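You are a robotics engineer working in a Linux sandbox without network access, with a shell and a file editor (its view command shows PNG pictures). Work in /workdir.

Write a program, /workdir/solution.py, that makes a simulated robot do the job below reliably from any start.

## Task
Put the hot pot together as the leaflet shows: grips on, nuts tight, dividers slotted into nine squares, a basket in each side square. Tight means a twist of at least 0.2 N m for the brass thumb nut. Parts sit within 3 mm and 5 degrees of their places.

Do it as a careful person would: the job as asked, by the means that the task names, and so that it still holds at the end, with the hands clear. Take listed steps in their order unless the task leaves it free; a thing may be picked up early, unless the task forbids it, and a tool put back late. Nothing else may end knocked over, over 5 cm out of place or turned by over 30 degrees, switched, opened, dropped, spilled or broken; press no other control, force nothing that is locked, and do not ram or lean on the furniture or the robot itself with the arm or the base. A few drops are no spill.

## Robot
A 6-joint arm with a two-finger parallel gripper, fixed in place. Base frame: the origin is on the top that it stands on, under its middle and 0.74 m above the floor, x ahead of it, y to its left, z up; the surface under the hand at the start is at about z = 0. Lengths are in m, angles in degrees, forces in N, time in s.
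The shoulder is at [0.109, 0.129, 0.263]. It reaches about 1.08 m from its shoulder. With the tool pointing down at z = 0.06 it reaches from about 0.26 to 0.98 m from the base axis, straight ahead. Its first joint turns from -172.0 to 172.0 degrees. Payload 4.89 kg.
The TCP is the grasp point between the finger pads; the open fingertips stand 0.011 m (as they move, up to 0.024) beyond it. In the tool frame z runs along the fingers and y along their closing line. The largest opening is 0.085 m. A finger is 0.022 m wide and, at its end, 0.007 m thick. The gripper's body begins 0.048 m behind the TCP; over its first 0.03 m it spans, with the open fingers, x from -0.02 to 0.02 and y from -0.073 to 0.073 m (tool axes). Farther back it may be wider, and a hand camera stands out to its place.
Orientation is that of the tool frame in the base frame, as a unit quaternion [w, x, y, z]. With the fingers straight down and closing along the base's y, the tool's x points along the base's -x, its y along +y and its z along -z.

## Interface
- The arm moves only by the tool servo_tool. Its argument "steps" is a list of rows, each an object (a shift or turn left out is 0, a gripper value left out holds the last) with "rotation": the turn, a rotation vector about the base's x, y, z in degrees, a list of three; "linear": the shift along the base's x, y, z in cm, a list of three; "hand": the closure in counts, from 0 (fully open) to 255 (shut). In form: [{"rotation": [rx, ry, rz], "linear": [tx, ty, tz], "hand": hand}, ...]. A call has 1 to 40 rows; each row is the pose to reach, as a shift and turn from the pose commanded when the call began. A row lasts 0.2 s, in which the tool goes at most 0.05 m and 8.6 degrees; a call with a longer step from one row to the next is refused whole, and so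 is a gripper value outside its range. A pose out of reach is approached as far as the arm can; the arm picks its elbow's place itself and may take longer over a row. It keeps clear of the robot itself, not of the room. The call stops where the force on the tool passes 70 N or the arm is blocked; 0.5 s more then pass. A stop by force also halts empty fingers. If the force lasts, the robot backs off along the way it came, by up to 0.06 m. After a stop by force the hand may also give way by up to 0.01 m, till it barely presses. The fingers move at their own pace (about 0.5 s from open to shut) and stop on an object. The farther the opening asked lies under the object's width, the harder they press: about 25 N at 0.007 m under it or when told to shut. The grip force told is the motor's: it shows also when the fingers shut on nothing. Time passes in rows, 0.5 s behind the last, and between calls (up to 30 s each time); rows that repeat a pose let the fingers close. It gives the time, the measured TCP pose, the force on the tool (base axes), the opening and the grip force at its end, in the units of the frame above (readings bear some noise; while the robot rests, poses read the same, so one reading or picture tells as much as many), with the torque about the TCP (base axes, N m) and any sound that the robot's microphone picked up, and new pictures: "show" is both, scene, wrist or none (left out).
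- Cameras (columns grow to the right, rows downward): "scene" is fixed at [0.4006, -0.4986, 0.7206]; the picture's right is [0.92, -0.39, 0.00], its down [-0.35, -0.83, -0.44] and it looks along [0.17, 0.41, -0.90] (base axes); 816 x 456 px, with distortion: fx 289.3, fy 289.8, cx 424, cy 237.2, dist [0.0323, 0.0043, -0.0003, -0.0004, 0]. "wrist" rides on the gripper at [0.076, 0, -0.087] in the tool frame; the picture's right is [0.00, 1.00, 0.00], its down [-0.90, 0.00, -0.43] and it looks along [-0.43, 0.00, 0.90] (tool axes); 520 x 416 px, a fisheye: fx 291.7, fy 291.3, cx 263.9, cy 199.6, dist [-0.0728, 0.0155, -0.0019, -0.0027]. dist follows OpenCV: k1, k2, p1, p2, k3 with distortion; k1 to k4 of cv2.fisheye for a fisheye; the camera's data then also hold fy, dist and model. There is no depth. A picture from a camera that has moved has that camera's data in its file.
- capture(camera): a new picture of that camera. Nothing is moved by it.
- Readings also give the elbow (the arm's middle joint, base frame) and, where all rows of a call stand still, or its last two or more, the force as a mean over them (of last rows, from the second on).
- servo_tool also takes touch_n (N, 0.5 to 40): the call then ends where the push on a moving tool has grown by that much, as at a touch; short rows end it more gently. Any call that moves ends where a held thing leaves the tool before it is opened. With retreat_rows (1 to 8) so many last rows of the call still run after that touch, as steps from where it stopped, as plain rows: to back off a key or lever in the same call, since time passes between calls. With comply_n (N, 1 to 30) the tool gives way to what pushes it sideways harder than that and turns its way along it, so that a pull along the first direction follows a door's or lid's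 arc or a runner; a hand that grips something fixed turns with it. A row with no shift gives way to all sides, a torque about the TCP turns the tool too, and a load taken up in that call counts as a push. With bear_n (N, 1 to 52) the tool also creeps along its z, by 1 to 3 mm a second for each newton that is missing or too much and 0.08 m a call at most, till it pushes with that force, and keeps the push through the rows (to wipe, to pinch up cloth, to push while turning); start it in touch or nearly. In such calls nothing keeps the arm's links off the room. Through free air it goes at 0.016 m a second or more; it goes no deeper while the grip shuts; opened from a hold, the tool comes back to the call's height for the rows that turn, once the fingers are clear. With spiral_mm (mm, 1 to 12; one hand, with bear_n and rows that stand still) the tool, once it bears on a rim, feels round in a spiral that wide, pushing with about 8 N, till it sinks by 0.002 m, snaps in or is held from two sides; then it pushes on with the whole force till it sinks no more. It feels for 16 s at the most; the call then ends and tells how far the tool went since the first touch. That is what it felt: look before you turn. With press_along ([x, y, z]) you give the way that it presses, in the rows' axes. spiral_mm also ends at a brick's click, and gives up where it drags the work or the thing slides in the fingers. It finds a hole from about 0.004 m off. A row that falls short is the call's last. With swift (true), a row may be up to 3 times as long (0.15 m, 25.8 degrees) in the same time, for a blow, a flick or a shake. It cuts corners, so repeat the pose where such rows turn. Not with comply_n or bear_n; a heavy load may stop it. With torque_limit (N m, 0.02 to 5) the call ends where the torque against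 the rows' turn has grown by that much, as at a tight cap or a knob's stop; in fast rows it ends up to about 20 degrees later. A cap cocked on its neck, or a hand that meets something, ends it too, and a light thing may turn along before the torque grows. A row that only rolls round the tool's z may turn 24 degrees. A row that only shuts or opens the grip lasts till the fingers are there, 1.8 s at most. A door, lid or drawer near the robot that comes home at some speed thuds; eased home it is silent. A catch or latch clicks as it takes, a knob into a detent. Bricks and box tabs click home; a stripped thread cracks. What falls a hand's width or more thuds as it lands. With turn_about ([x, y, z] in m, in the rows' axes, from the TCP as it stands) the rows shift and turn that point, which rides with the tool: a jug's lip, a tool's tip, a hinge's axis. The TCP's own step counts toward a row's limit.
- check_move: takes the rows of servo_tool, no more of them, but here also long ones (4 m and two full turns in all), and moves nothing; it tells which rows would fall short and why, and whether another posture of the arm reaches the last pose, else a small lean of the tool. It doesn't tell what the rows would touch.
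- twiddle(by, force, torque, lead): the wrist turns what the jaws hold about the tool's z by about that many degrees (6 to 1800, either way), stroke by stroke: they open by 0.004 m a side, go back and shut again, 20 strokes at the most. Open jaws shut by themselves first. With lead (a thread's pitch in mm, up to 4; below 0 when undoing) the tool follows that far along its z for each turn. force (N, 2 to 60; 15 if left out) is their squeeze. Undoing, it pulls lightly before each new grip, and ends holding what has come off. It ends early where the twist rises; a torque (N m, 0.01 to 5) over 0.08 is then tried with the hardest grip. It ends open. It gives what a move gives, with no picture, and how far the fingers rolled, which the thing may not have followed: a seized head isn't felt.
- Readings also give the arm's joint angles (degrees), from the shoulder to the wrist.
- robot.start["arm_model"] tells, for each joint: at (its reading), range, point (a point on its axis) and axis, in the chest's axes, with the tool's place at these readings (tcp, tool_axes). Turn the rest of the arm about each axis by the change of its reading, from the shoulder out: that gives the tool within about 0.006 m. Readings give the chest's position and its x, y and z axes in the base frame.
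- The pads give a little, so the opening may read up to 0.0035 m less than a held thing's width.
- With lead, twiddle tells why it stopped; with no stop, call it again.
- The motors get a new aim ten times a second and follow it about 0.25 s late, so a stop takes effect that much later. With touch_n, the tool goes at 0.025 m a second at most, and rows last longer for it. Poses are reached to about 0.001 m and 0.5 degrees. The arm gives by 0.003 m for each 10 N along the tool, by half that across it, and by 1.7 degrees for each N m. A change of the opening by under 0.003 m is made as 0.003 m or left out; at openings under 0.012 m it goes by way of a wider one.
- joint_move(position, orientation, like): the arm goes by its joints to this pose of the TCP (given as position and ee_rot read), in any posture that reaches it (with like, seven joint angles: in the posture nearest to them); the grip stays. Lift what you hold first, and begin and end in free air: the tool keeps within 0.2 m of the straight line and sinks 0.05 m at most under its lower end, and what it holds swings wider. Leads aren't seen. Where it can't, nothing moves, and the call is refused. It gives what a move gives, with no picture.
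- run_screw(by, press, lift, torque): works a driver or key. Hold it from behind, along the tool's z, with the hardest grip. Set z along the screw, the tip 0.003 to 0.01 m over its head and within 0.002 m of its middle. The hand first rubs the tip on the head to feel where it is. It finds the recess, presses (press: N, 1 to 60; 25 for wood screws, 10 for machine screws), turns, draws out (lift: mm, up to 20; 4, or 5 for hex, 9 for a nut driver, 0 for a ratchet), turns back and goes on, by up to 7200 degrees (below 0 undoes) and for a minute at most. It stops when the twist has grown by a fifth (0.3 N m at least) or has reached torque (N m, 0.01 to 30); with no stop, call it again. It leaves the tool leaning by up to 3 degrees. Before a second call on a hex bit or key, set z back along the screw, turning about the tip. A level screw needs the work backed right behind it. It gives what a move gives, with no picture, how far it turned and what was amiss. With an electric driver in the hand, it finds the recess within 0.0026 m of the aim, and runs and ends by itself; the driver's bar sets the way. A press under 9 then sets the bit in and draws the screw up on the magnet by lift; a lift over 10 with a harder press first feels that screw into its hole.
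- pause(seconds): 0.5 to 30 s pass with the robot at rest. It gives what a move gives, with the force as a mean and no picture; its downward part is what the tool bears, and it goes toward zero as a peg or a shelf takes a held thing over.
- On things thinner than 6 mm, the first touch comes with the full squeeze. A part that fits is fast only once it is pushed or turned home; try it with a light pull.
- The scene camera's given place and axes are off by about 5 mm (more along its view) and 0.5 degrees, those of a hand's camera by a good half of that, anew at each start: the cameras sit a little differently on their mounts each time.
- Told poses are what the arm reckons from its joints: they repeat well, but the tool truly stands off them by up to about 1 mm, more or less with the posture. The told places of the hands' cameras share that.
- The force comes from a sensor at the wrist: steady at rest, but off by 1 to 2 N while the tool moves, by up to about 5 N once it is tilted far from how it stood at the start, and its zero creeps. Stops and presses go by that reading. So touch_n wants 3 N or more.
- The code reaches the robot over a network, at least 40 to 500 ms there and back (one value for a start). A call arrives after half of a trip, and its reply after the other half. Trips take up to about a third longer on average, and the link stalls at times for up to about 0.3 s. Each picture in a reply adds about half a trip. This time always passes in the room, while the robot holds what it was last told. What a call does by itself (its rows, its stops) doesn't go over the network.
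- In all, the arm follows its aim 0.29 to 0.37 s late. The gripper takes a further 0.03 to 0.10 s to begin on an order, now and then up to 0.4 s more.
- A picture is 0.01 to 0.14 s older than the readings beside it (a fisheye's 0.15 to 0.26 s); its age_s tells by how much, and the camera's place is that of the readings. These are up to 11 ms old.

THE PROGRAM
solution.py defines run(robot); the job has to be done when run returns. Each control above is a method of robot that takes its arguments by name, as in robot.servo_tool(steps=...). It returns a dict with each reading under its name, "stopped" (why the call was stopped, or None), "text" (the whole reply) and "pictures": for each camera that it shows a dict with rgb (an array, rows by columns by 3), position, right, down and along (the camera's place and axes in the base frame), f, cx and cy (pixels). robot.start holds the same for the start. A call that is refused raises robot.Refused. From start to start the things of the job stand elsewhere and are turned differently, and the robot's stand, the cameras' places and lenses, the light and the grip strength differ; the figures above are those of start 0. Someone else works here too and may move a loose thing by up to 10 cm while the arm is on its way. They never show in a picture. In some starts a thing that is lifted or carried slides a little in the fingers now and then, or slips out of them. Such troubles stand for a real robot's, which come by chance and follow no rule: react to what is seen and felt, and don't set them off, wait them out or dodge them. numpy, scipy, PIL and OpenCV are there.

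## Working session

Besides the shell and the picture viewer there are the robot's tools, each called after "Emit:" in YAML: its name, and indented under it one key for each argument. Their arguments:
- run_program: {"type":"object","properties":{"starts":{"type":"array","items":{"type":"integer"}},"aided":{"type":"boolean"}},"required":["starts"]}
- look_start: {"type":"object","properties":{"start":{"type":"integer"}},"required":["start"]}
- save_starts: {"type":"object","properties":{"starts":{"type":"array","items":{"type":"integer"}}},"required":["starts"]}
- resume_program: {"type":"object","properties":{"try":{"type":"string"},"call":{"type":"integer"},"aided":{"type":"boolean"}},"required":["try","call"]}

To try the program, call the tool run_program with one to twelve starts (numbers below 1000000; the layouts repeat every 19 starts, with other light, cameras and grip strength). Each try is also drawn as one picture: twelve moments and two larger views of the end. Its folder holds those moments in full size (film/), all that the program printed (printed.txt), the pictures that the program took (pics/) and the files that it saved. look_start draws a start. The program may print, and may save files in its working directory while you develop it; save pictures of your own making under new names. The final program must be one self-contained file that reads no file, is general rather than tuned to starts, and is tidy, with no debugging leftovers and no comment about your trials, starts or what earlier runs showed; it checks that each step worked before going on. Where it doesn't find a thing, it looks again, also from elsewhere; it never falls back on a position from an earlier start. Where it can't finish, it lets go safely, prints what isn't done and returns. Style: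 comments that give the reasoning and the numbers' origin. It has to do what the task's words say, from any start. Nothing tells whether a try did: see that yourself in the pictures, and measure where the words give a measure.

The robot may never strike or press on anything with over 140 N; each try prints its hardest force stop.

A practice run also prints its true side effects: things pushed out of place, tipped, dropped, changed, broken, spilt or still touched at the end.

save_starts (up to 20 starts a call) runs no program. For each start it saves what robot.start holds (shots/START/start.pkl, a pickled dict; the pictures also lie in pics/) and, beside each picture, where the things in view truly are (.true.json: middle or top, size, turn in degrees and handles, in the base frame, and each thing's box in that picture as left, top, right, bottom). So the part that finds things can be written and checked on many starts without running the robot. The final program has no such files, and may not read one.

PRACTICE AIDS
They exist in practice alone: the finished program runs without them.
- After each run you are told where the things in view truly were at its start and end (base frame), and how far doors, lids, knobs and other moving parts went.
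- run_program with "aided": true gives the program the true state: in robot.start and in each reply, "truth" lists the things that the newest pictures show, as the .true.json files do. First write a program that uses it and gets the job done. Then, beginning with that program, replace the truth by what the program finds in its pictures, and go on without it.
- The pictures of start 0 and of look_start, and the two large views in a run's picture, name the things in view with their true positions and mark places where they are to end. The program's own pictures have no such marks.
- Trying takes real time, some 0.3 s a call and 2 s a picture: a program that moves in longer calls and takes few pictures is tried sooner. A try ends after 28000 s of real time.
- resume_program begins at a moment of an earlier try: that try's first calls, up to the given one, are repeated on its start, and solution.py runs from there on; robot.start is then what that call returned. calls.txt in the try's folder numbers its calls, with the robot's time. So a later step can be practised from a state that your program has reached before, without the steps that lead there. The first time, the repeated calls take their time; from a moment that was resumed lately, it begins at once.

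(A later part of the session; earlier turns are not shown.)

```bash
cd /workdir/dev; cat src/90_job.py; cat src/85_recover.py
```

```text
# ---------------------------------------------------------------------------------- the job

ANY_TURN = range(0, 360, 15)
SEATS = ([Seat("grip", [side * STUD_X, 0.0, LUG_TOP], (90, -90)) for side in (1, -1)]
         + [Seat("nut", [side * STUD_X, 0.0, NUT_REST], ANY_TURN) for side in (1, -1)]
         + [Seat("divider", [0.0, side * SLOT_X, POT_FLOOR], (0, 180), slots_up=True) for side in (1, -1)]
         + [Seat("divider", [side * SLOT_X, 0.0, POT_FLOOR], (90, -90)) for side in (1, -1)]
         + [Seat("basket", SQUARE_X * heading(turn) + POT_FLOOR * UP, ANY_TURN) for turn in (0.0, 90.0, 180.0, 270.0)])


MOST_SETBACKS, MOST_STEPS = 8, 24              # on the way to one seat


class Job(Rescuer):
    def open_seats(self):
        """The empty seats of the leaflet's first step that is not done."""
        empty = [seat for seat in SEATS if seat not in self.filled]
        return [seat for seat in empty if (seat.kind, seat.slots_up) == (empty[0].kind, empty[0].slots_up)]

    def finish(self, seat):
        self.stray = None
        if seat.kind == "nut":
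            self.tighten(seat)
        self.filled.append(seat)
        self.lost = None
        self.pot.kind = POT_KINDS[len(self.fitted("grip"))]

    def fill(self, seat):
        retaken = bool(self.held)
        if not retaken:
            self.arm.jaws(0.085)
            self.look_into_pot(self.arm.pose[3], self.arm.pose[3] + 180.0)
            if seat.kind == "divider":
                self.fetch_divider(seat.slots_up, seat.on(self.pot))
            else:
                self.fetch_part(seat.kind, seat.on(self.pot))
        self.put(seat, retaken)
        self.lost = self.pot.point(seat.place)         # till it is known to sit
        self.let_go()
        if not self.sits(seat, self.arm.look):
            raise Trouble(f"the {seat.kind} does not sit in its place")
        self.finish(seat)

    def inspect(self):
        """Only the baskets stand loose in the finished pot, so they are checked once more."""
        self.arm.jaws(0.085)
        self.look_into_pot(self.arm.pose[3], self.arm.pose[3] + 180.0)
        for seat in [seat for seat in self.filled if seat.kind == "basket"]:
            knob = seat.on(self.pot)[0].middle
            if not self.sits(seat, functools.partial(self.look_at, knob, 0.2)):
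                self.filled.remove(seat)
                raise Astray("a basket has left its place", knob)

    def mend(self, trouble):
        """Frees the hand after a setback. A part that would not go in is set down, to be taken anew."""
        if isinstance(trouble, Astray):
            self.lost = trouble.spot
        if self.held and not isinstance(trouble, Dropped):
            self.put_aside()
            self.move_on()
        else:
            self.back_off()

    def work(self):
        trouble, steps, setbacks = None, collections.Counter(), collections.Counter()
        while True:
            seats, stage = self.open_seats(), len(self.filled)
            steps[stage] += 1
            if steps[stage] > MOST_STEPS or setbacks[stage] > MOST_SETBACKS:
                raise Trouble("too many setbacks")
            note('==', seats[0].kind if seats else 'inspect', bool(trouble), self.lost)  #DBG
            try:
                if trouble:
                    self.mend(trouble)
                elif not seats:
                    return self.inspect()
                elif self.lost is None:
                    self.fill(seats[0])
                elif seat := self.recover(seats):
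                    self.finish(seat)
                trouble = None
            except Trouble as setback:
                print(f"Setback: {setback}")
                note('TROUBLE', setback)  #DBG
                trouble = setback
                setbacks[stage] += 1
                if isinstance(setback, Dropped):
                    self.held = None

    def leave(self):
        """Sets down what is still held, on a free spot or else right below, and takes the hand clear."""
        with contextlib.suppress(Trouble):
            if self.held:
                self.put_aside()
        with contextlib.suppress(Trouble):
            while self.held and not self.arm.feel(raised(self.arm.pose, -0.1), 4.0, pace=0.004):
                pass
        with contextlib.suppress(Trouble):
            self.back_off()


def run(robot):
    job = Job(robot)
    try:
        job.survey()
        job.work()
    except Trouble as trouble:
        job.leave()
        missing = [seat.kind for seat in SEATS if seat not in job.filled]
        print(f"Stopped: {trouble}. Not done: {', '.join(missing) or 'the last check'}.")
# ---------------------------------------------------------------------------------- recovering

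MOST_LEAN = 63.0                               # of the tool, beyond which the wrist comes too low
X, Y = np.eye(3)[:2]
ROUND = heading(np.arange(0.0, 180.0, 15.0))

# Where a part that lies any way up can be pinched: (point, closing line, width, cost). Holds far
# from the middle cost more, since the part may pivot in them.
HOLDS = {"grip": [([x, 0.0, MIDDLES["grip"]], axis, width, 80.0 * abs(x)) for x in (0.0, 0.028, -0.028)
                  for axis, width in ((Y, 2 * GRIP_HALF[1]), (UP, GRIP_HEIGHT))]
         + [(MIDDLES["grip"] * UP, X, 2 * GRIP_HALF[0], 4.0)],
         "nut": [(MIDDLES["nut"] * UP, axis, 2 * NUT_RADIUS, 0.0) for axis in ROUND]
         + [(NUT_HEIGHT / 2 * UP, UP, NUT_HEIGHT, 3.0)],
         "basket": [(MIDDLES["basket"] * UP, axis, 2 * KNOB_RADIUS, 0.0) for axis in ROUND]
         + [(BASKET_RIM / 2 * UP, axis, 2 * BASKET_RADIUS, 6.0) for axis in ROUND],
         "divider": [([x, 0.0, z], axis, width, 50.0 * abs(x)) for x in (0.0, 0.05, -0.05, 0.07, -0.07, 0.09, -0.09)
                     for z, axis, width in ((DIVIDER_HEIGHT - 0.006, Y, 0.002), (0.006, Y, 0.002),
                                            (DIVIDER_HEIGHT / 2, UP, DIVIDER_HEIGHT))]}

Pinch = collections.namedtuple("Pinch", "cost pose width opening held")


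def turned(axis, angle):
    return Rotation.from_rotvec(np.radians(angle) * np.asarray(axis)).as_matrix()


def lean_of(axes):
    return np.degrees(np.arccos(np.clip(-axes[..., 2, 2], -1.0, 1.0)))


def pinches(part):
    """Ways to pinch a part from above or at a slant, deep between the pads or at their very tips.
    The pads may take a divider's faces askew, as it turns into line with them when lifted."""
    found = []
    for point, axis, width, cost in HOLDS[part.kind]:
        across = Y if abs(axis[0]) > 0.99 else unit(np.cross(axis, np.cross(X, axis)))
        skews = (0, 15, -15, 30, -30) if width < 0.003 else (0,)
        sides = (0.0,) if part.kind == "divider" else (0.0, 0.007, -0.007)
        for sign, turn, skew in itertools.product((1, -1), range(0, 360, 15), skews):
            opening = min(0.085, width + (0.010 if width == DIVIDER_HEIGHT else 0.015) + 0.0002 * abs(skew))
            own = turned(axis, turn) @ np.column_stack([across, sign * axis, np.cross(across, sign * axis)])
            axes = part.axes @ turned(X, skew) @ own
            if lean_of(axes) > MOST_LEAN:
                continue
            for side, past in itertools.product(sides, (0.008, 0.005, 0.002)):
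                on_pad = np.array([side, 0.0, finger_reach(width) - past])
                effort = cost + (lean_of(axes) / 35) ** 2 + abs(skew) / 15 + 150 * abs(side) + 400 * (0.008 - past)
                found.append(Pinch(effort, pose_of(part.point(point) - axes @ on_pad, axes), width, opening,
                                   Thing(part.kind, on_pad - point @ own, own.T)))
    return found


def corner_at(point, opening, yaw, pitch=0.0, roll=0.0):
    """The pose that has the lowest part of the fingertips (22 mm by 7 mm each) at a point."""
    pose = make_pose(point, yaw, pitch, roll)
    axes = tool_axes(pose)
    return shifted(pose, -axes @ [*(-np.sign(axes[2, :2].round(3)) * [0.011, opening / 2 + 0.007]), finger_reach(opening)])


def edge_pinches(divider):
    """A divider that lies flat stands only 2 mm proud. The pads' square ends ride up on so low an
    edge, but their corners bite; and as it may pivot on those, they have to take it at its middle.
    These poses have the corners level with its face."""
    found = []
    for x, turn, pitch in itertools.product((0.0, 0.008, -0.008), (0.0, 180.0), (-12, 12, -20, -30)):
        point = divider.point([x, 0.0, MIDDLES["divider"]]) + 0.001 * UP
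        pose = corner_at(point, DIVIDER_HEIGHT, bearing(divider.axes[:, 0]) + turn, pitch)
        found.append(Pinch(50.0 * abs(x) + abs(pitch + 12) / 100, pose, DIVIDER_HEIGHT, DIVIDER_HEIGHT + 0.008,
                           in_tool(divider, raised(pose, -0.002))))
    return found


def taps(part):
    """An opening, and poses just over a part from which fingertips set so can press on it. Two that
    stand apart keep a divider from turning."""
    yaw = bearing(part.axes[:, 0])
    if part.kind == "divider":
        return 0.03, [corner_at(part.point([x, 0.0, MIDDLES["divider"]]) + 0.005 * UP, 0.03, yaw + turn)
                      for x in (0.0, 0.025, -0.025, 0.05, -0.05, 0.07, -0.07) for turn in (90, -90, 0, 180)]
    top = part.skin[part.skin[:, 2] > part.skin[:, 2].max() - 0.003].mean(0)
    leans = ((0, 0), (-20, 0), (20, 0), (0, 20), (0, -20), (-40, 0), (0, 40), (0, -40))
    return 0.0, [corner_at(top + 0.006 * UP, 0.0, yaw + turn, *lean) for lean in leans for turn in range(0, 360, 20)]


def backed(poses, by):
    """Poses drawn back along their own fingers."""
    return shifted(poses, -by * tool_axes(poses)[..., 2])


def gap_to(points, balls):
    return (np.linalg.norm(points[:, None] - balls[:, :3], axis=-1) - balls[:, 3]).min()


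class Rescuer(Fitter):
    """Finds a part that has fallen or lies awkwardly, and stands it up on a free spot. Each time
    that it has let go of the part it looks at it anew, so it does not matter how the part settles."""
    misses = 0                     # tries at the part since the hand last had hold of it

    def look_around(self, target, away, tilts, yaw):
        """Pictures of a point from four sides, each at the first tilt that has it in plain sight.
        For sides that the arm can't get to, those between them stand in, and last the view from above."""
        views, blocks = [], self.details()
        for side, choice in [*itertools.product(yaw + np.array([0, 90, 180, 270, 315, 225, 135, 45]), [tilts]), (yaw, [0])]:
            eyes = [target + away * turned(heading(side + 90.0), -tilt) @ UP for tilt in choice]
            clear = [tilt for tilt, eye in zip(choice, eyes) if in_sight(target[None], eye, blocks)]
            with contextlib.suppress(NoWay):
                views.append(self.look_at(target, away, side + TURNS[:3 if any(choice) else None], clear or [min(choice)]))
            if len(views) == 4:
                break
        return views

    def seen_near(self, views, kind, spot, reach):
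        """Parts of a kind near a spot that are not where one is known to be, the plainest first."""
        if len(views) < 2:
            return []
        if kind == "divider":
            shunned = STAND + [b for thing in self.room for b in blocks_of(thing)]
            fits = fit_plates(views, spot, reach, self.pot, self.racked + self.fitted(kind), self.details(), shunned)
        else:
            known = [part for part in self.parts if part.kind == kind] + self.fitted(kind)
            views = [view.without([part.point(BODIES[kind]) for part in known]) for view in views]
            fits = [fit_body(views, kind, point, self.details())
                    for point in crossings(views, kind, spot, reach, self.details())[:3]]
        note('near', [(part, share) for part, share in fits])  #DBG
        return [part for part, share in sorted(fits, key=lambda pair: -pair[1]) if share > 0.4]

    def measure_stray(self, views=()):
        """Looks at the stray from close by and at a slant; tells whether it is there."""
        kind, middle = self.stray.kind, self.stray.middle
        yaw = bearing(self.stray.axes[:, 0])
        yaw += 90.0 * round(wrap(self.arm.pose[3] - yaw) / 90.0)
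        close = self.look_around(middle, 0.2 if kind in ("grip", "nut") else 0.26, (40, 25, 10, 55), yaw)
        found = self.seen_near(close if len(close) > 2 else [*close, *views], kind, middle, 0.07)
        self.stray = found[0] if found else None
        return bool(found)

    def locate(self, kind, spot):
        """Looks for a stray part where it was last seen, then round a spot, then all over the table."""
        if self.stray and self.measure_stray():
            return
        for centre in [spot, *self.table_pieces()]:
            inward = min(1.0, 0.85 / apart(centre, SHOULDER))
            target = (SHOULDER + inward * (centre - SHOULDER)) * [1, 1, 0] + 0.08 * UP
            views = self.look_around(target, 0.29, (25, 10), self.arm.pose[3])
            for self.stray in self.seen_near(views, kind, target, 0.3):
                if self.measure_stray(views):
                    break
            if views:
                self.update_parts(views, target, 0.2)
            if self.stray:
                return
        raise Trouble(f"the {kind} is nowhere to be seen")

    def table_round(self, centre, half, radius):
        """A coarse plan of the table, and for each cell the table's share within `radius` of it."""
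        plan = Plan(self.overview, centre, half + radius, 0.0, 0.02)
        return plan, plan.mean_over(plan.share("table"), ring(0.0, radius), radius, 0.0)

    def free_spots(self, room):
        """Places well on the table that have this much room round them. The arm gets round a spot
        most easily at about 0.6 m from its first joint, and not too far right, where the pole is."""
        plan, table = self.table_round(self.pot.place, 0.4, room + 0.05)
        gaps, out = distance(plan.points, self.blocks(but=[self.stray]) + STAND), plan.points - SHOULDER
        awkward = (np.maximum(0.0, np.abs(np.linalg.norm(out[..., :2], axis=-1) - 0.6) - 0.1)
                   + 0.2 * ramp(bearing(out), -55.0, -100.0) + 0.1 * np.linalg.norm(plan.points - self.arm.point, axis=-1))
        worth = 1.0 + np.minimum(gaps, room + 0.06) - awkward
        return [place for _, place, _ in plan.peaks(lambda _: worth, [0.0], 0.0, 0.07, (table > 0.75) & (gaps > room))[:10]]

    def can_pinch(self, poses, opening, width, blocks):
        """For poses at which the jaws shut or open, the least gap on the hand's way there."""
        gaps = np.minimum(*[clearance(poses, hand_balls(jaws), blocks) for jaws in (opening, width)])
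        for way in (backed(poses, 0.015), *(raised(backed(poses, 0.03), lift) for lift in (0.0, 0.025, 0.05, 0.1))):
            free = gaps > 0
            if free.any():
                gaps[free] = np.minimum(gaps[free], clearance(way[free], hand_balls(opening), blocks))
        return gaps

    def lies_flat(self, part):
        floor = POT_FLOOR if apart(part.middle, self.pot.place) < RIM_RADIUS else 0.0
< truncated lines 290-349 >
...inches(pair[0]))
            if ways:
                rated.append((min(ways, 12), pair))
        return [place for _, pair in sorted(rated, key=lambda entry: -entry[0]) for place in pair]

    def plan_move(self, part, skip):
        """A pinch and a pose at which to let go that bring a part nearer to standing upright: at
        once if that can be done; else by way of its side (a nut) or of the pot's rim (a divider);
        else just out into the open; or None. The `skip` best pinches have failed before."""
        spots = self.free_spots(0.12 if part.kind == "divider" else 0.06)
        options = self.free_pinches(part)

        def on_table(up, slack):
            return lambda pinch: self.table_pose(pinch.held, pinch.width, up(pinch.held.axes), slack, spots)

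        def on_rim(pinch):
            poses = np.array([tool_pose(pinch.held, place) for place in rim]).reshape(-1, 6)
            poses = poses[lean_of(tool_axes(poses)) < MOST_LEAN]
            free = self.can_pinch(poses, pinch.opening, pinch.width, self.details()) > 0.0005
            return poses[free][0] if free.any() and pinch.width > 0.003 else None

        def nearer(axis):
            return -axis * np.sign(axis[2] + 1e-9)

        def gets_there(pinch, goal):
            over, carrying = raised(backed(pinch.pose, 0.03), 0.1), np.vstack([hand_balls(pinch.width), load_balls(pinch.held)])
            return (self.way(self.arm.pose, over, hand_balls(pinch.opening)) is not None
                    and self.way(raised(pinch.pose, 0.09), raised(goal, 0.075), carrying) is not None)

        if part.kind == "divider":
            stages = [on_table(lambda axes: axes[:, 2], 0.0), on_rim, on_table(lambda axes: nearer(axes[:, 1]), 55.0)]
        elif part.kind == "grip":
            stages = [on_table(lambda axes: nearer(axes[:, 2]), 48.0)]
        else:
            stages = [on_table(lambda axes: axes[:, 2], 15.0),
                      on_table(lambda axes: unit(axes[2, 2] * axes[:, 2] - UP + 1e-9), 12.0),
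                      on_table(lambda axes: -axes[:, 2], 15.0)]
        for stage in stages:
            rim = self.rim_places() if stage is on_rim else []
            tried, plans = set(), []
            for pinch in options:
                key = (pinch.width, *pinch.held.axes.round(2).ravel())
                goal = None if key in tried else stage(pinch)
                if goal is None:
                    continue
                tried.add(key)
                if gets_there(pinch, goal):
                    plans.append((pinch.cost + (lean_of(tool_axes(goal)) / 35) ** 2, pinch, goal))
                if len(plans) > 5 + skip:
                    break
            if plans:
                note('stage', stages.index(stage), len(options), len(plans))  #DBG
                return sorted(plans, key=lambda plan: plan[0])[skip % len(plans)][1:]
        return None

    def reach_in(self, pose):
        """Goes to just behind a pose among the pot's or the rack's pieces, coming from above."""
        near = backed(pose, 0.03)
        self.travel([raised(near, lift) for lift in (0.05, 0.075, 0.1, 0.13)])
        if self.arm.feel(near, 6.0, pace=0.005):
            raise Trouble("the hand met something on its way down")
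        self.arm.settle_on(near)

    def lift_out(self):
        """Lifts what is held, first 2 cm the way in which it comes free most easily."""
        start, blocks = self.arm.pose, self.details() + TABLE
        skin = self.load(self.held).skin

        def ease(step):
            way = np.array([step / 3, step, step + 0.02 * UP, step + 0.04 * UP, step + 0.07 * UP])
            hand = clearance(shifted(start, way), hand_balls(self.width), blocks)
            load = distance(skin + way[:, None], blocks).min(1)
            return np.minimum(hand, 0.003).sum() + np.minimum(load, 0.003).sum() + 0.1 * step[2]

        step = max([0.02 * UP, *rings((0.012, 0.016), (0.018, 0.008))[::2]], key=ease)
        note('lift', step * 1e3)  #DBG
        if self.arm.feel(shifted(start, step), 15.0) or self.arm.feel(shifted(start, step + 0.07 * UP), 15.0, pace=0.005):
            self.arm.feel(start, 8.0)
            kind, self.held = self.held.kind, None
            raise Trouble(f"the {kind} is caught on something")

    def pinch(self, pinch, flat):
        self.arm.jaws(pinch.opening)
        self.reach_in(pinch.pose)
        self.arm.feel(pinch.pose, 6.0)
        if np.linalg.norm(self.arm.point - pinch.pose[:3]) > 0.004:
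            raise Trouble("the fingers met something short of the part")
        if flat:
            # The corners find the level of what it lies on. They swing down by 2 mm as they close
            # in, and would jam there under the squeeze, so the hand first comes up by as much.
            self.arm.feel(raised(pinch.pose, -0.008), 3.0, pace=0.001)
            self.arm.servo([{"linear": [0.0, 0.0, 0.2]}] * 3)
        note('pinch', pinch.pose, pinch.width, pinch.held.place * 1e3)  #DBG
        if not self.arm.shut_on(pinch.width, over=0.008):
            raise Trouble(f"the jaws shut to {self.arm.opening * 1000:.1f} mm, which is no {pinch.held.kind}")
        self.width, self.held = pinch.width, pinch.held
        self.lift_out()
        self.stray = self.lost = None

    def room_round(self, divider):
        """The gap that the hand would keep on pinching the edges of a divider laid flat here."""
        options = edge_pinches(self.laid_flat(divider))
        poses = np.array([pinch.pose for pinch in options if pinch.cost < 0.3])
        return self.can_pinch(poses, options[0].opening, options[0].width, self.details()).max()

    def in_the_open(self, part, blocks):
        """Whether a part that lies here leaves the hand room to spare."""
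        if part.kind == "divider":
            return distance(self.laid_flat(part).skin, blocks).min() > 0.005 and self.room_round(part) > 0.02
        standing = [b for b in blocks if b[5] > part.skin[:, 2].min() + 0.003]
        column = part.middle * [1, 1, 0] + np.outer([0.01, LUG_TOP], UP)
        return distance(column, standing + STAND).min() > 0.055 and 0.35 < apart(part.middle, SHOULDER) < 0.9

    def drags(self, part):
        """Ways to slide a part into the open, the shortest first, as (opening, pose, shifts): first
        along itself, if need be, and then straight. It may graze things on the way."""
        blocks = [b for b in self.details() if distance(part.middle, [b]) < 0.45]
        opening, poses = taps(part)
        poses = np.array(poses)[self.can_pinch(np.array(poses), opening, opening, blocks) > 0.002]
        plan, table = self.table_round(part.middle, 0.18, 0.06)
        ground = (table > 0.4) | (np.linalg.norm(plan.points - self.pot.place, axis=-1) < RIM_RADIUS / 2)
        least, lengthwise = min(0.0, distance(part.skin, blocks).min()) - 0.002, heading(bearing(part.axes[:, 0]))
        for way in sorted((plan.points[ground] - part.middle) * [1, 1, 0], key=np.linalg.norm):
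            if np.linalg.norm(way) < 0.025 or not self.in_the_open(Thing(part.kind, part.place + way, part.axes), blocks):
                continue
            for corner in (way / 2, *np.outer([0.03, -0.03, 0.07, -0.07, 0.12, -0.12], lengthwise)):
                shifts = np.vstack([np.linspace(0.0, corner, 18), np.linspace(corner, way, 18)])
                if distance(part.skin + shifts[:, None], blocks).min() > least:
                    yield from ((opening, pose, shifts) for pose in poses
                                if self.can_pinch(shifted(pose, shifts), opening, opening, blocks).min() > 0.002)

    def drag(self, part):
        """Slides a part under the pads, which hold better on it than it does on the table; tells
        whether there was a way to do that."""
        for opening, pose, shifts in itertools.islice(self.drags(part), 6):
            self.arm.jaws(opening)
            with contextlib.suppress(NoWay):
                self.reach_in(pose)
                self.arm.feel(raised(pose, -0.01), 4.0)
                self.stray.place += shifts[-1]
                self.arm.servo(self.arm.rows_to(shifted(self.arm.pose, shifts)), bear_n=10.0, press_along=[0, 0, -1])
                note('dragged', shifts[17] * 1e3, shifts[-1] * 1e3, self.arm.pose, self.arm.reading['ft_force'])  #DBG
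                self.arm.straight(raised(self.arm.pose, 0.005))
                self.back_off()
                return True
        return False

    def set_down(self, goal):
        """Feels the held part down till it stands, and loosens the jaws."""
        self.travel([raised(goal, lift) for lift in (0.05, 0.075, 0.1)])
        self.arm.settle_on(raised(goal, 0.02))
        self.press_down(goal[2], 4.0)
        note('set down', self.arm.pose, (self.arm.point[2] - goal[2]) * 1e3)  #DBG
        self.stray, self.held = self.load(self.held), None
        self.lost = self.stray.middle
        self.arm.straight(raised(self.arm.pose, 0.001))
        self.arm.jaws(min(0.085, self.width + 0.012))

    def back_off(self):
        """Loosens the jaws and, from among the things, draws the hand back along its fingers and up."""
        self.held = None
        if self.arm.opening < 0.08:
            self.arm.jaws(max(0.014, self.arm.opening + 0.005))
        if self.arm.point[2] < OVER_PARTS:
            self.arm.feel(backed(self.arm.pose, 0.03), 15.0, pace=0.005)
            self.arm.straight(from_polar(above(to_polar(self.arm.pose), self.arm.point[2] + 0.08)[None])[0])

    def take_anew(self):
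        """Shifts the loose jaws along a divider that stands on the table, to hold it as usual; its
        end then shows right under the camera."""
        divider = upright("divider", self.stray.middle * [1, 1, 0], self.stray.yaw)
        turn = 0 if abs(wrap(self.arm.pose[3] - divider.yaw)) < 90 else 180
        grasp = Grasp(divider, turn, -25, 0.002, 0.014, 0.0)
        self.arm.straight(grasp.pose)
        self.close_on(grasp)
        self.stray = self.lost = None
        shift, plain = divider_shift(self.arm.look(), self.load(self.held), (near_end(divider, self.arm.axes),))
        note('anew', shift * 1e3, plain)  #DBG
        if plain > 0.3:
            self.held = self.held.moved(np.array([shift, 0, 0, 0, 0, 0]))
        self.arm.straight(raised(self.arm.pose, 0.11))

    def put_aside(self):
        """Stands the held part on a free spot, from where it can be taken anew."""
        kind = self.held.kind
        goal = self.table_pose(self.held, self.width, self.held.axes[:, 2], 0.0 if kind == "divider" else 15.0,
                               self.free_spots(0.12 if kind == "divider" else 0.06))
        if goal is None:
            raise Trouble(f"there is no free spot for the {kind}")
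        self.set_down(goal)

    def make_room(self):
        """A divider that has fallen in beside the first one leaves the fingers no room. That one
        then goes back into the rack for the time being; tells whether this was the case."""
        stray = self.stray
        if len(self.fitted("divider")) != 1 or apart(stray.middle, self.pot.place) > RIM_RADIUS:
            return False
        choices = [Grasp(divider, 0, self.emptied.pitch, 0.002, 0.012, 0.0) for divider in self.filled[-1].on(self.pot)]
        self.arm.jaws(0.012)
        self.close_on(choices[self.travel([raised(grasp.pose, HOVER) for grasp in choices])])
        self.filled.pop()
        self.arm.feel(raised(self.arm.pose, 0.11), 15.0, pace=0.004)
        self.set_down(self.emptied.pose)
        self.racked.append(self.stray)
        self.stray, self.lost = stray, stray.middle
        self.back_off()
        return True

    def seat_under(self, part, seats):
        """The one of these seats on which a part sits properly, if any."""
        for seat in seats:
            off = min(np.linalg.norm(part.place - place.place) + 0.0005 * part.tilt
                      + (0.0 if part.kind in ROUND_KINDS else 0.001 * abs(wrap(part.yaw - place.yaw)))
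                      for place in seat.on(self.pot))
            if off < 0.01 and self.sits(seat, lambda: self.look_at(part.middle, 0.2)):
                return seat
        return None

    def stands_ready(self, part, seats):
        """Whether a part stands so that it can be fetched as usual; if so, it is listed for that."""
        if part.kind == "divider":
            along, across, _ = np.abs((part.middle - self.rack.place) @ self.rack.axes)
            high = abs(part.middle[2] + DIVIDER_HEIGHT / 2 - RACK_TOP)
            return part.tilt < 7 and high < 0.003 and along < 0.03 and across < 0.07
        standing = upright(part.kind, part.place * [1, 1, 0], part.yaw)
        if part.tilt < 10 and abs(part.place[2]) < 0.003 and self.best_grasp(
                [standing], seats[0].on(self.pot), lambda _: self.blocks(but=[self.stray])):
            self.parts.append(standing)
            return True
        return False

    def recover(self, seats):
        """Finds the lost part and, unless it is fine where it lies, moves it once. Returns the seat
        that it turns out to sit on, if any. A divider that is stood up stays in the hand."""
        kind = seats[0].kind
        self.arm.jaws(0.085)
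        self.look_into_pot(self.arm.pose[3])
        self.locate(kind, self.lost)
        part, self.lost = self.stray, self.stray.middle
        if (kind == "grip" and part.tilt > 90) or (kind == "divider" and not seats[0].slots_up):
            part = part.flipped()
        note('located', part, part.tilt)  #DBG
        seat = self.seat_under(part, seats)
        if seat:
            return seat
        if self.stands_ready(part, seats):
            self.stray = self.lost = None
            return None
        flat, skip = self.lies_flat(part), self.misses
        self.misses += 1           # till a pinch holds
        if flat:
            part = self.laid_flat(part)
        if not (self.racked or self.fitted("divider")) and self.rack and apart(part.middle, self.rack.place) < 0.3:
            self.find_dividers()
        # What a divider lies against may have been moved by its fall, so the hand wants room to spare.
        cramped = kind == "divider" and (self.room_round(part) < 0.012 if flat else part.middle[2] < 0.016 and skip % 2 == 0)
        if (cramped or (skip == 2 and not flat)) and self.drag(part):
            return None
        plan = self.plan_move(part, skip)
        if not plan:
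            if self.drag(part) or self.make_room():
                return None
            raise Trouble(f"the hand cannot get at the {kind} where it lies")
        pinch, goal = plan
        self.pinch(pinch, flat)
        self.misses = 0
        self.set_down(goal)
        self.move_on()
        return None

    def move_on(self):
        """After setting a part down: a divider that stands would fall, so the hand stays on it."""
        if self.stray.kind == "divider" and self.stray.tilt < 5:
            self.take_anew()
        else:
            self.back_off()
```

```bash
cd /workdir/dev; cat src/00_head.py src/05_parts.py src/10_camera.py
```

```text
"""Puts the nine-square hot pot together in the leaflet's order.

Lengths are in metres, angles in degrees, all in the base frame unless said otherwise.
A tool pose is [x, y, z, yaw, pitch, roll]: the hand camera looks towards the heading `yaw` and
the jaws close across it; `pitch` leans the fingers from straight down towards that heading, and
`roll` leans them to its right.
"""
import collections
import contextlib
import copy
import functools
import itertools
import math
import operator

import cv2
import numpy as np
from scipy import ndimage
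from scipy.optimize import least_squares, minimize
from scipy.spatial.transform import Rotation

UP = np.array([0.0, 0.0, 1.0])


class Trouble(Exception):
    """A step did not go as it should; the message says what was seen or felt."""


class NoWay(Trouble):
    """A move was not begun, since the arm would not get there freely."""


class Stuck(NoWay):
    """A move ended short of its goal."""


class Astray(Trouble):
    """A part is not where or how it should be, but somewhere near `spot`."""

    def __init__(self, message, spot):
        super().__init__(message)
        self.spot = spot


class Dropped(Astray):
    """What the hand held has left it."""


def unit(v):
    return v / np.linalg.norm(v, axis=-1, keepdims=True)


def wrap(angle, period=360.0):
    return (angle + period / 2) % period - period / 2


def apart(a, b):
    return math.hypot(a[0] - b[0], a[1] - b[1])


def heading(yaw):
    a = np.radians(yaw)
    return np.stack([np.cos(a), np.sin(a), np.zeros_like(a)], -1)


def bearing(v):
    return np.degrees(np.arctan2(v[..., 1], v[..., 0]))


def level_axes(yaw):
    return np.stack([heading(yaw), heading(yaw + 90.0), UP], -1)


def tool_axes(pose):
    """The tool's x, y and z as columns, for one pose or for many."""
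    ahead, left = heading(pose[..., 3]), heading(pose[..., 3] + 90.0)
    pitch, roll = np.radians(pose[..., 4:5]), np.radians(pose[..., 5:6])
    down = ahead * np.sin(pitch) - UP * np.cos(pitch)
    return np.stack([-ahead * np.cos(pitch) - UP * np.sin(pitch), left * np.cos(roll) + down * np.sin(roll),
                     down * np.cos(roll) - left * np.sin(roll)], -1)


def make_pose(point, yaw, pitch=0.0, roll=0.0):
    return np.array([*point, yaw, pitch, roll], float)


def pose_of(point, axes):
    x, y, z = axes.T
    return make_pose(point, bearing(-x), *np.degrees([math.asin(-x[2]), math.atan2(-y[2], -z[2])]))


def shifted(pose, by):
    """A pose shifted by one vector, or by each of many."""
    return pose + np.concatenate([by, np.zeros_like(by)], -1)


def raised(pose, by):
    return shifted(pose, by * UP)


# ---------------------------------------------------------------------------------- the parts
# Sizes as measured in the hand camera's pictures. A thing's origin is the middle of its foot and
# its x runs along its length; the pot's x runs through both lugs.

RIM_RADIUS, RIM_TOP, POT_FLOOR = 0.1158, 0.0717, 0.004
LUG_END, LUG_HALF_WIDTH, LUG_TOP = 0.160, 0.033, 0.058
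STUD_X, STUD_TOP = 0.146, 0.084
GRIP_HALF, GRIP_HEIGHT, HOLE_PITCH = (0.040, 0.014), 0.014, 0.025
NUT_RADIUS, NUT_COLLAR, NUT_HEIGHT = 0.0125, 0.004, 0.014
NUT_TOP = LUG_TOP + GRIP_HEIGHT + NUT_HEIGHT   # once it is tight
DIVIDER_HALF, DIVIDER_HEIGHT, SLOT_X = 0.103, 0.058, 0.036
RACK_TOP, RACK_POSTS = 0.068, 0.028            # the tops of its dividers and of its posts
RACK_SLOTS = (-0.06, -0.02, 0.02, 0.06)
BASKET_RADIUS, BASKET_RIM = 0.027, 0.0514
KNOB_RADIUS, KNOB_FOOT, KNOB_TOP = 0.0076, 0.079, 0.111
SQUARE_X = 0.0737                              # midway between a divider and the pot's wall
LEAFLET_HALF, LEAFLET_TOP, LEAFLET_DEPTH = 0.21, 0.265, 0.195
LOOSE_KINDS, ROUND_KINDS = ("grip", "nut", "basket"), ("nut", "basket")


class Thing:
    def __init__(self, kind, place, axes):
        self.kind, self.place, self.axes = kind, np.array(place, float), axes

    @property
    def yaw(self):
        return bearing(self.axes[:, 1]) - 90.0

    @property
    def tilt(self):
        return math.degrees(math.acos(np.clip(self.axes[2, 2], -1.0, 1.0)))

    @property
    def middle(self):
        return self.point([0.0, 0.0, MIDDLES[self.kind]])

    @property
    def skin(self):
        return self.point(SKINS[self.kind])

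    def point(self, local):
        return self.place + np.asarray(local, float) @ self.axes.T

    def moved(self, change):
        """A copy shifted and turned (radians) along its own axes."""
        return Thing(self.kind, self.point(change[:3]),
                     self.axes @ Rotation.from_rotvec(change[3:6]).as_matrix())

    def nudged(self, change):
        """A copy shifted along its own axes and turned (radians) about its middle."""
        moved = self.moved(change)
        return centred(self.kind, self.middle + moved.place - self.place, moved.axes)

    def flipped(self):
        return self.nudged(np.array([0.0, 0.0, 0.0, math.pi, 0.0, 0.0]))


def upright(kind, place, yaw):
    return Thing(kind, place, level_axes(yaw))


def box(half_x, half_y, low, high):
    return np.array(list(itertools.product((-half_x, half_x), (-half_y, half_y), (low, high))))


def sheet(half_x, half_y, height):
    """Points about a centimetre apart on the two long sides of a box."""
    along, up = np.linspace(-half_x, half_x, round(200 * half_x) + 1), np.linspace(0, height, round(100 * height) + 1)
    return np.array(list(itertools.product(along, {-half_y, half_y}, up)))


def rings(*levels):
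    """Points round a turned body, given as (radius, height) pairs."""
    return np.vstack([radius * heading(np.arange(0.0, 360.0, 15.0)) + height * UP for radius, height in levels])


# The coloured body of each small part, as points of its convex hull.
BODIES = {"grip": box(*GRIP_HALF, 0.0, GRIP_HEIGHT),
          "nut": rings((0.007, 0.0), (NUT_RADIUS, NUT_COLLAR), (NUT_RADIUS, NUT_HEIGHT)),
          "basket": rings((0.005, KNOB_FOOT), (KNOB_RADIUS, KNOB_FOOT + 0.003),
                          (KNOB_RADIUS, KNOB_TOP - 0.006), (0.005, KNOB_TOP))}
CUP = rings((BASKET_RADIUS, 0.0), (BASKET_RADIUS, BASKET_RIM))

# Points all over each part, and the height of the middle about which it is turned over.
SKINS = {"grip": sheet(*GRIP_HALF, GRIP_HEIGHT), "nut": BODIES["nut"],
         "basket": np.vstack([BODIES["basket"], CUP, rings((BASKET_RADIUS, BASKET_RIM / 2))]),
         "divider": sheet(DIVIDER_HALF, 0.0, DIVIDER_HEIGHT)}
MIDDLES = {"grip": GRIP_HEIGHT / 2, "nut": (NUT_COLLAR + NUT_HEIGHT) / 2, "basket": (KNOB_FOOT + KNOB_TOP) / 2,
           "divider": DIVIDER_HEIGHT / 2}


def centred(kind, middle, axes):
    return Thing(kind, middle - MIDDLES[kind] * axes[:, 2], axes)


# ---------------------------------------------------------------------------------- pictures

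TABLE_RGB = np.array([128.0, 150.0, 128.0])    # balancing the table to this makes the steel grey
WIDEST = 1.3                                   # radians off the axis, beyond any picture's corner


class View:
    """One picture with its camera model, its colours balanced on the green table."""

    def __init__(self, picture, opening=0.085, mount=np.zeros(6)):
        self.told_place = np.array(picture["position"], float)
        axes = np.array([picture["right"], picture["down"], picture["along"]], float).T
        self.told_axes = Rotation.from_matrix(axes).as_matrix()
        self.focal = np.array([picture["f"], picture.get("fy", picture["f"])])
        self.middle = np.array([picture["cx"], picture["cy"]])
        self.lens = np.array(picture.get("dist", np.zeros(4)), float)
        self.fisheye = picture.get("model") == "fisheye"
        self.set_mount(mount)

        rgb = picture["rgb"].astype(np.float32)
        self.burnt = rgb.max(-1) > 250
        glare = ramp(rgb.min(-1, keepdims=True), 190.0, 225.0)
        r, g, b = np.moveaxis(rgb, -1, 0)
        table = (g - (r + b) / 2 > 0.09 * g) & (g > 1.03 * r) & (g > 50)
        if table.sum() > 500:
            rgb *= (TABLE_RGB / np.median(rgb[table], axis=0)).astype(np.float32)
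        self.rgb = rgb + glare * (rgb.mean(-1, keepdims=True) - rgb)       # glare is white in any light
        self.free = self.unhidden(opening) if self.fisheye else np.ones_like(table)

    def set_mount(self, mount):
        """`mount`: the camera's shift and turn (radians) off its told place, in its own axes."""
        self.place = self.told_place + self.told_axes @ mount[:3]
        self.axes = self.told_axes @ Rotation.from_rotvec(mount[3:]).as_matrix()

    def unhidden(self, opening):
        """Pixels inside the fisheye's circle that the fingers leave free (their outline as it
        shows in the hand camera's pictures, a few pixels wider)."""
        row, col = np.indices(self.rgb.shape[:2])
        side = np.abs(col - self.middle[0])
        beside = side - (44 + 1300 * opening)
        between = (side < 1060 * opening - 8) & (row < 358)
        outside = (beside > 0) & (row < 282 + 0.4 * beside)
        ahead = row < 226 + 210 * opening
        return (np.hypot(side, row - self.middle[1]) < 286) & (ahead | between | outside)

    def without(self, bodies):
        """A copy that is blind where these convex bodies (each a set of points) show."""
        hidden = np.zeros(self.free.shape, np.uint8)
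        for body in bodies:
            cv2.fillConvexPoly(hidden, cv2.convexHull(self.project(body).round().astype(np.int32)), 1)
        view = copy.copy(self)
        view.free = self.free & (cv2.dilate(hidden, np.ones((7, 7), np.uint8)) == 0)
        return view

    def radius_at(self, angle):
        t = angle if self.fisheye else np.tan(angle)
        terms = self.lens if self.fisheye else self.lens[:2]
        return t * np.polyval([*terms[::-1], 1.0], t * t)

    def project(self, points):
        q = (points - self.place) @ self.axes
        across = np.hypot(q[..., 0], q[..., 1]) + 1e-12
        radius = self.radius_at(np.minimum(np.arctan2(across, q[..., 2]), WIDEST))
        return q[..., :2] * (radius / across)[..., None] * self.focal + self.middle

    def rays(self, pixels):
        flat = (pixels - self.middle) / self.focal + 1e-12
        angles = np.linspace(0.0, WIDEST, 200)
        angle = np.interp(np.linalg.norm(flat, axis=-1, keepdims=True), self.radius_at(angles), angles)
        return np.concatenate([unit(flat) * np.sin(angle), np.cos(angle)], -1) @ self.axes.T

    def read(self, image, points):
        """Values of `image` where a grid of points shows; NaN where the camera sees nothing."""
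        return self.at(image, self.project(points))

    def at(self, image, pixels):
        image = np.where(self.free, image, np.nan).astype(np.float32)
        return cv2.remap(image, pixels.astype(np.float32), None, cv2.INTER_LINEAR,
                         borderValue=math.nan)

    def looks(self):
        """How much each pixel looks like each material, from 0 to 1. The limits lie between the
        materials' hues, which hold in shade. As (warm, yellow): table (-0.14, 0.14), steel (0, 0),
        grip (0.31, 0.23), rack (0.18, 0.27), brass (0.18, 0.58), a basket's knob (0.63, 0.18)."""
        r, g, b = np.moveaxis(cv2.GaussianBlur(self.rgb, (3, 3), 0.6) + 4.0, -1, 0)
        warm, yellow = (r - g) / np.maximum(r, g), (g - b) / np.maximum(g, b)
        grey = ramp(warm, -0.09, -0.04) * ramp(warm, 0.16, 0.10) * ramp(np.abs(yellow), 0.17, 0.11)
        return {"table": ramp(warm, -0.04, -0.09) * ramp(yellow, 0.02, 0.07),
                "steel": grey * ramp(g, 35.0, 50.0),
                "paper": grey * ramp(g, 90.0, 130.0),
                "wood": ramp(warm, 0.14, 0.22) * ramp(np.abs(warm - yellow - 0.08), 0.19, 0.12),
                "rack": ramp(warm, 0.03, 0.09) * ramp(np.abs(warm - yellow + 0.09), 0.19, 0.12) * ramp(yellow, 0.12, 0.18),
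                "brass": ramp(yellow - warm, 0.20, 0.30) * ramp(warm, -0.06, 0.0),
                "red": ramp(warm - yellow, 0.20, 0.32) * ramp(warm, 0.25, 0.35)}


def ramp(value, zero_at, one_at):
    return np.clip((value - zero_at) / (one_at - zero_at), 0.0, 1.0)
```

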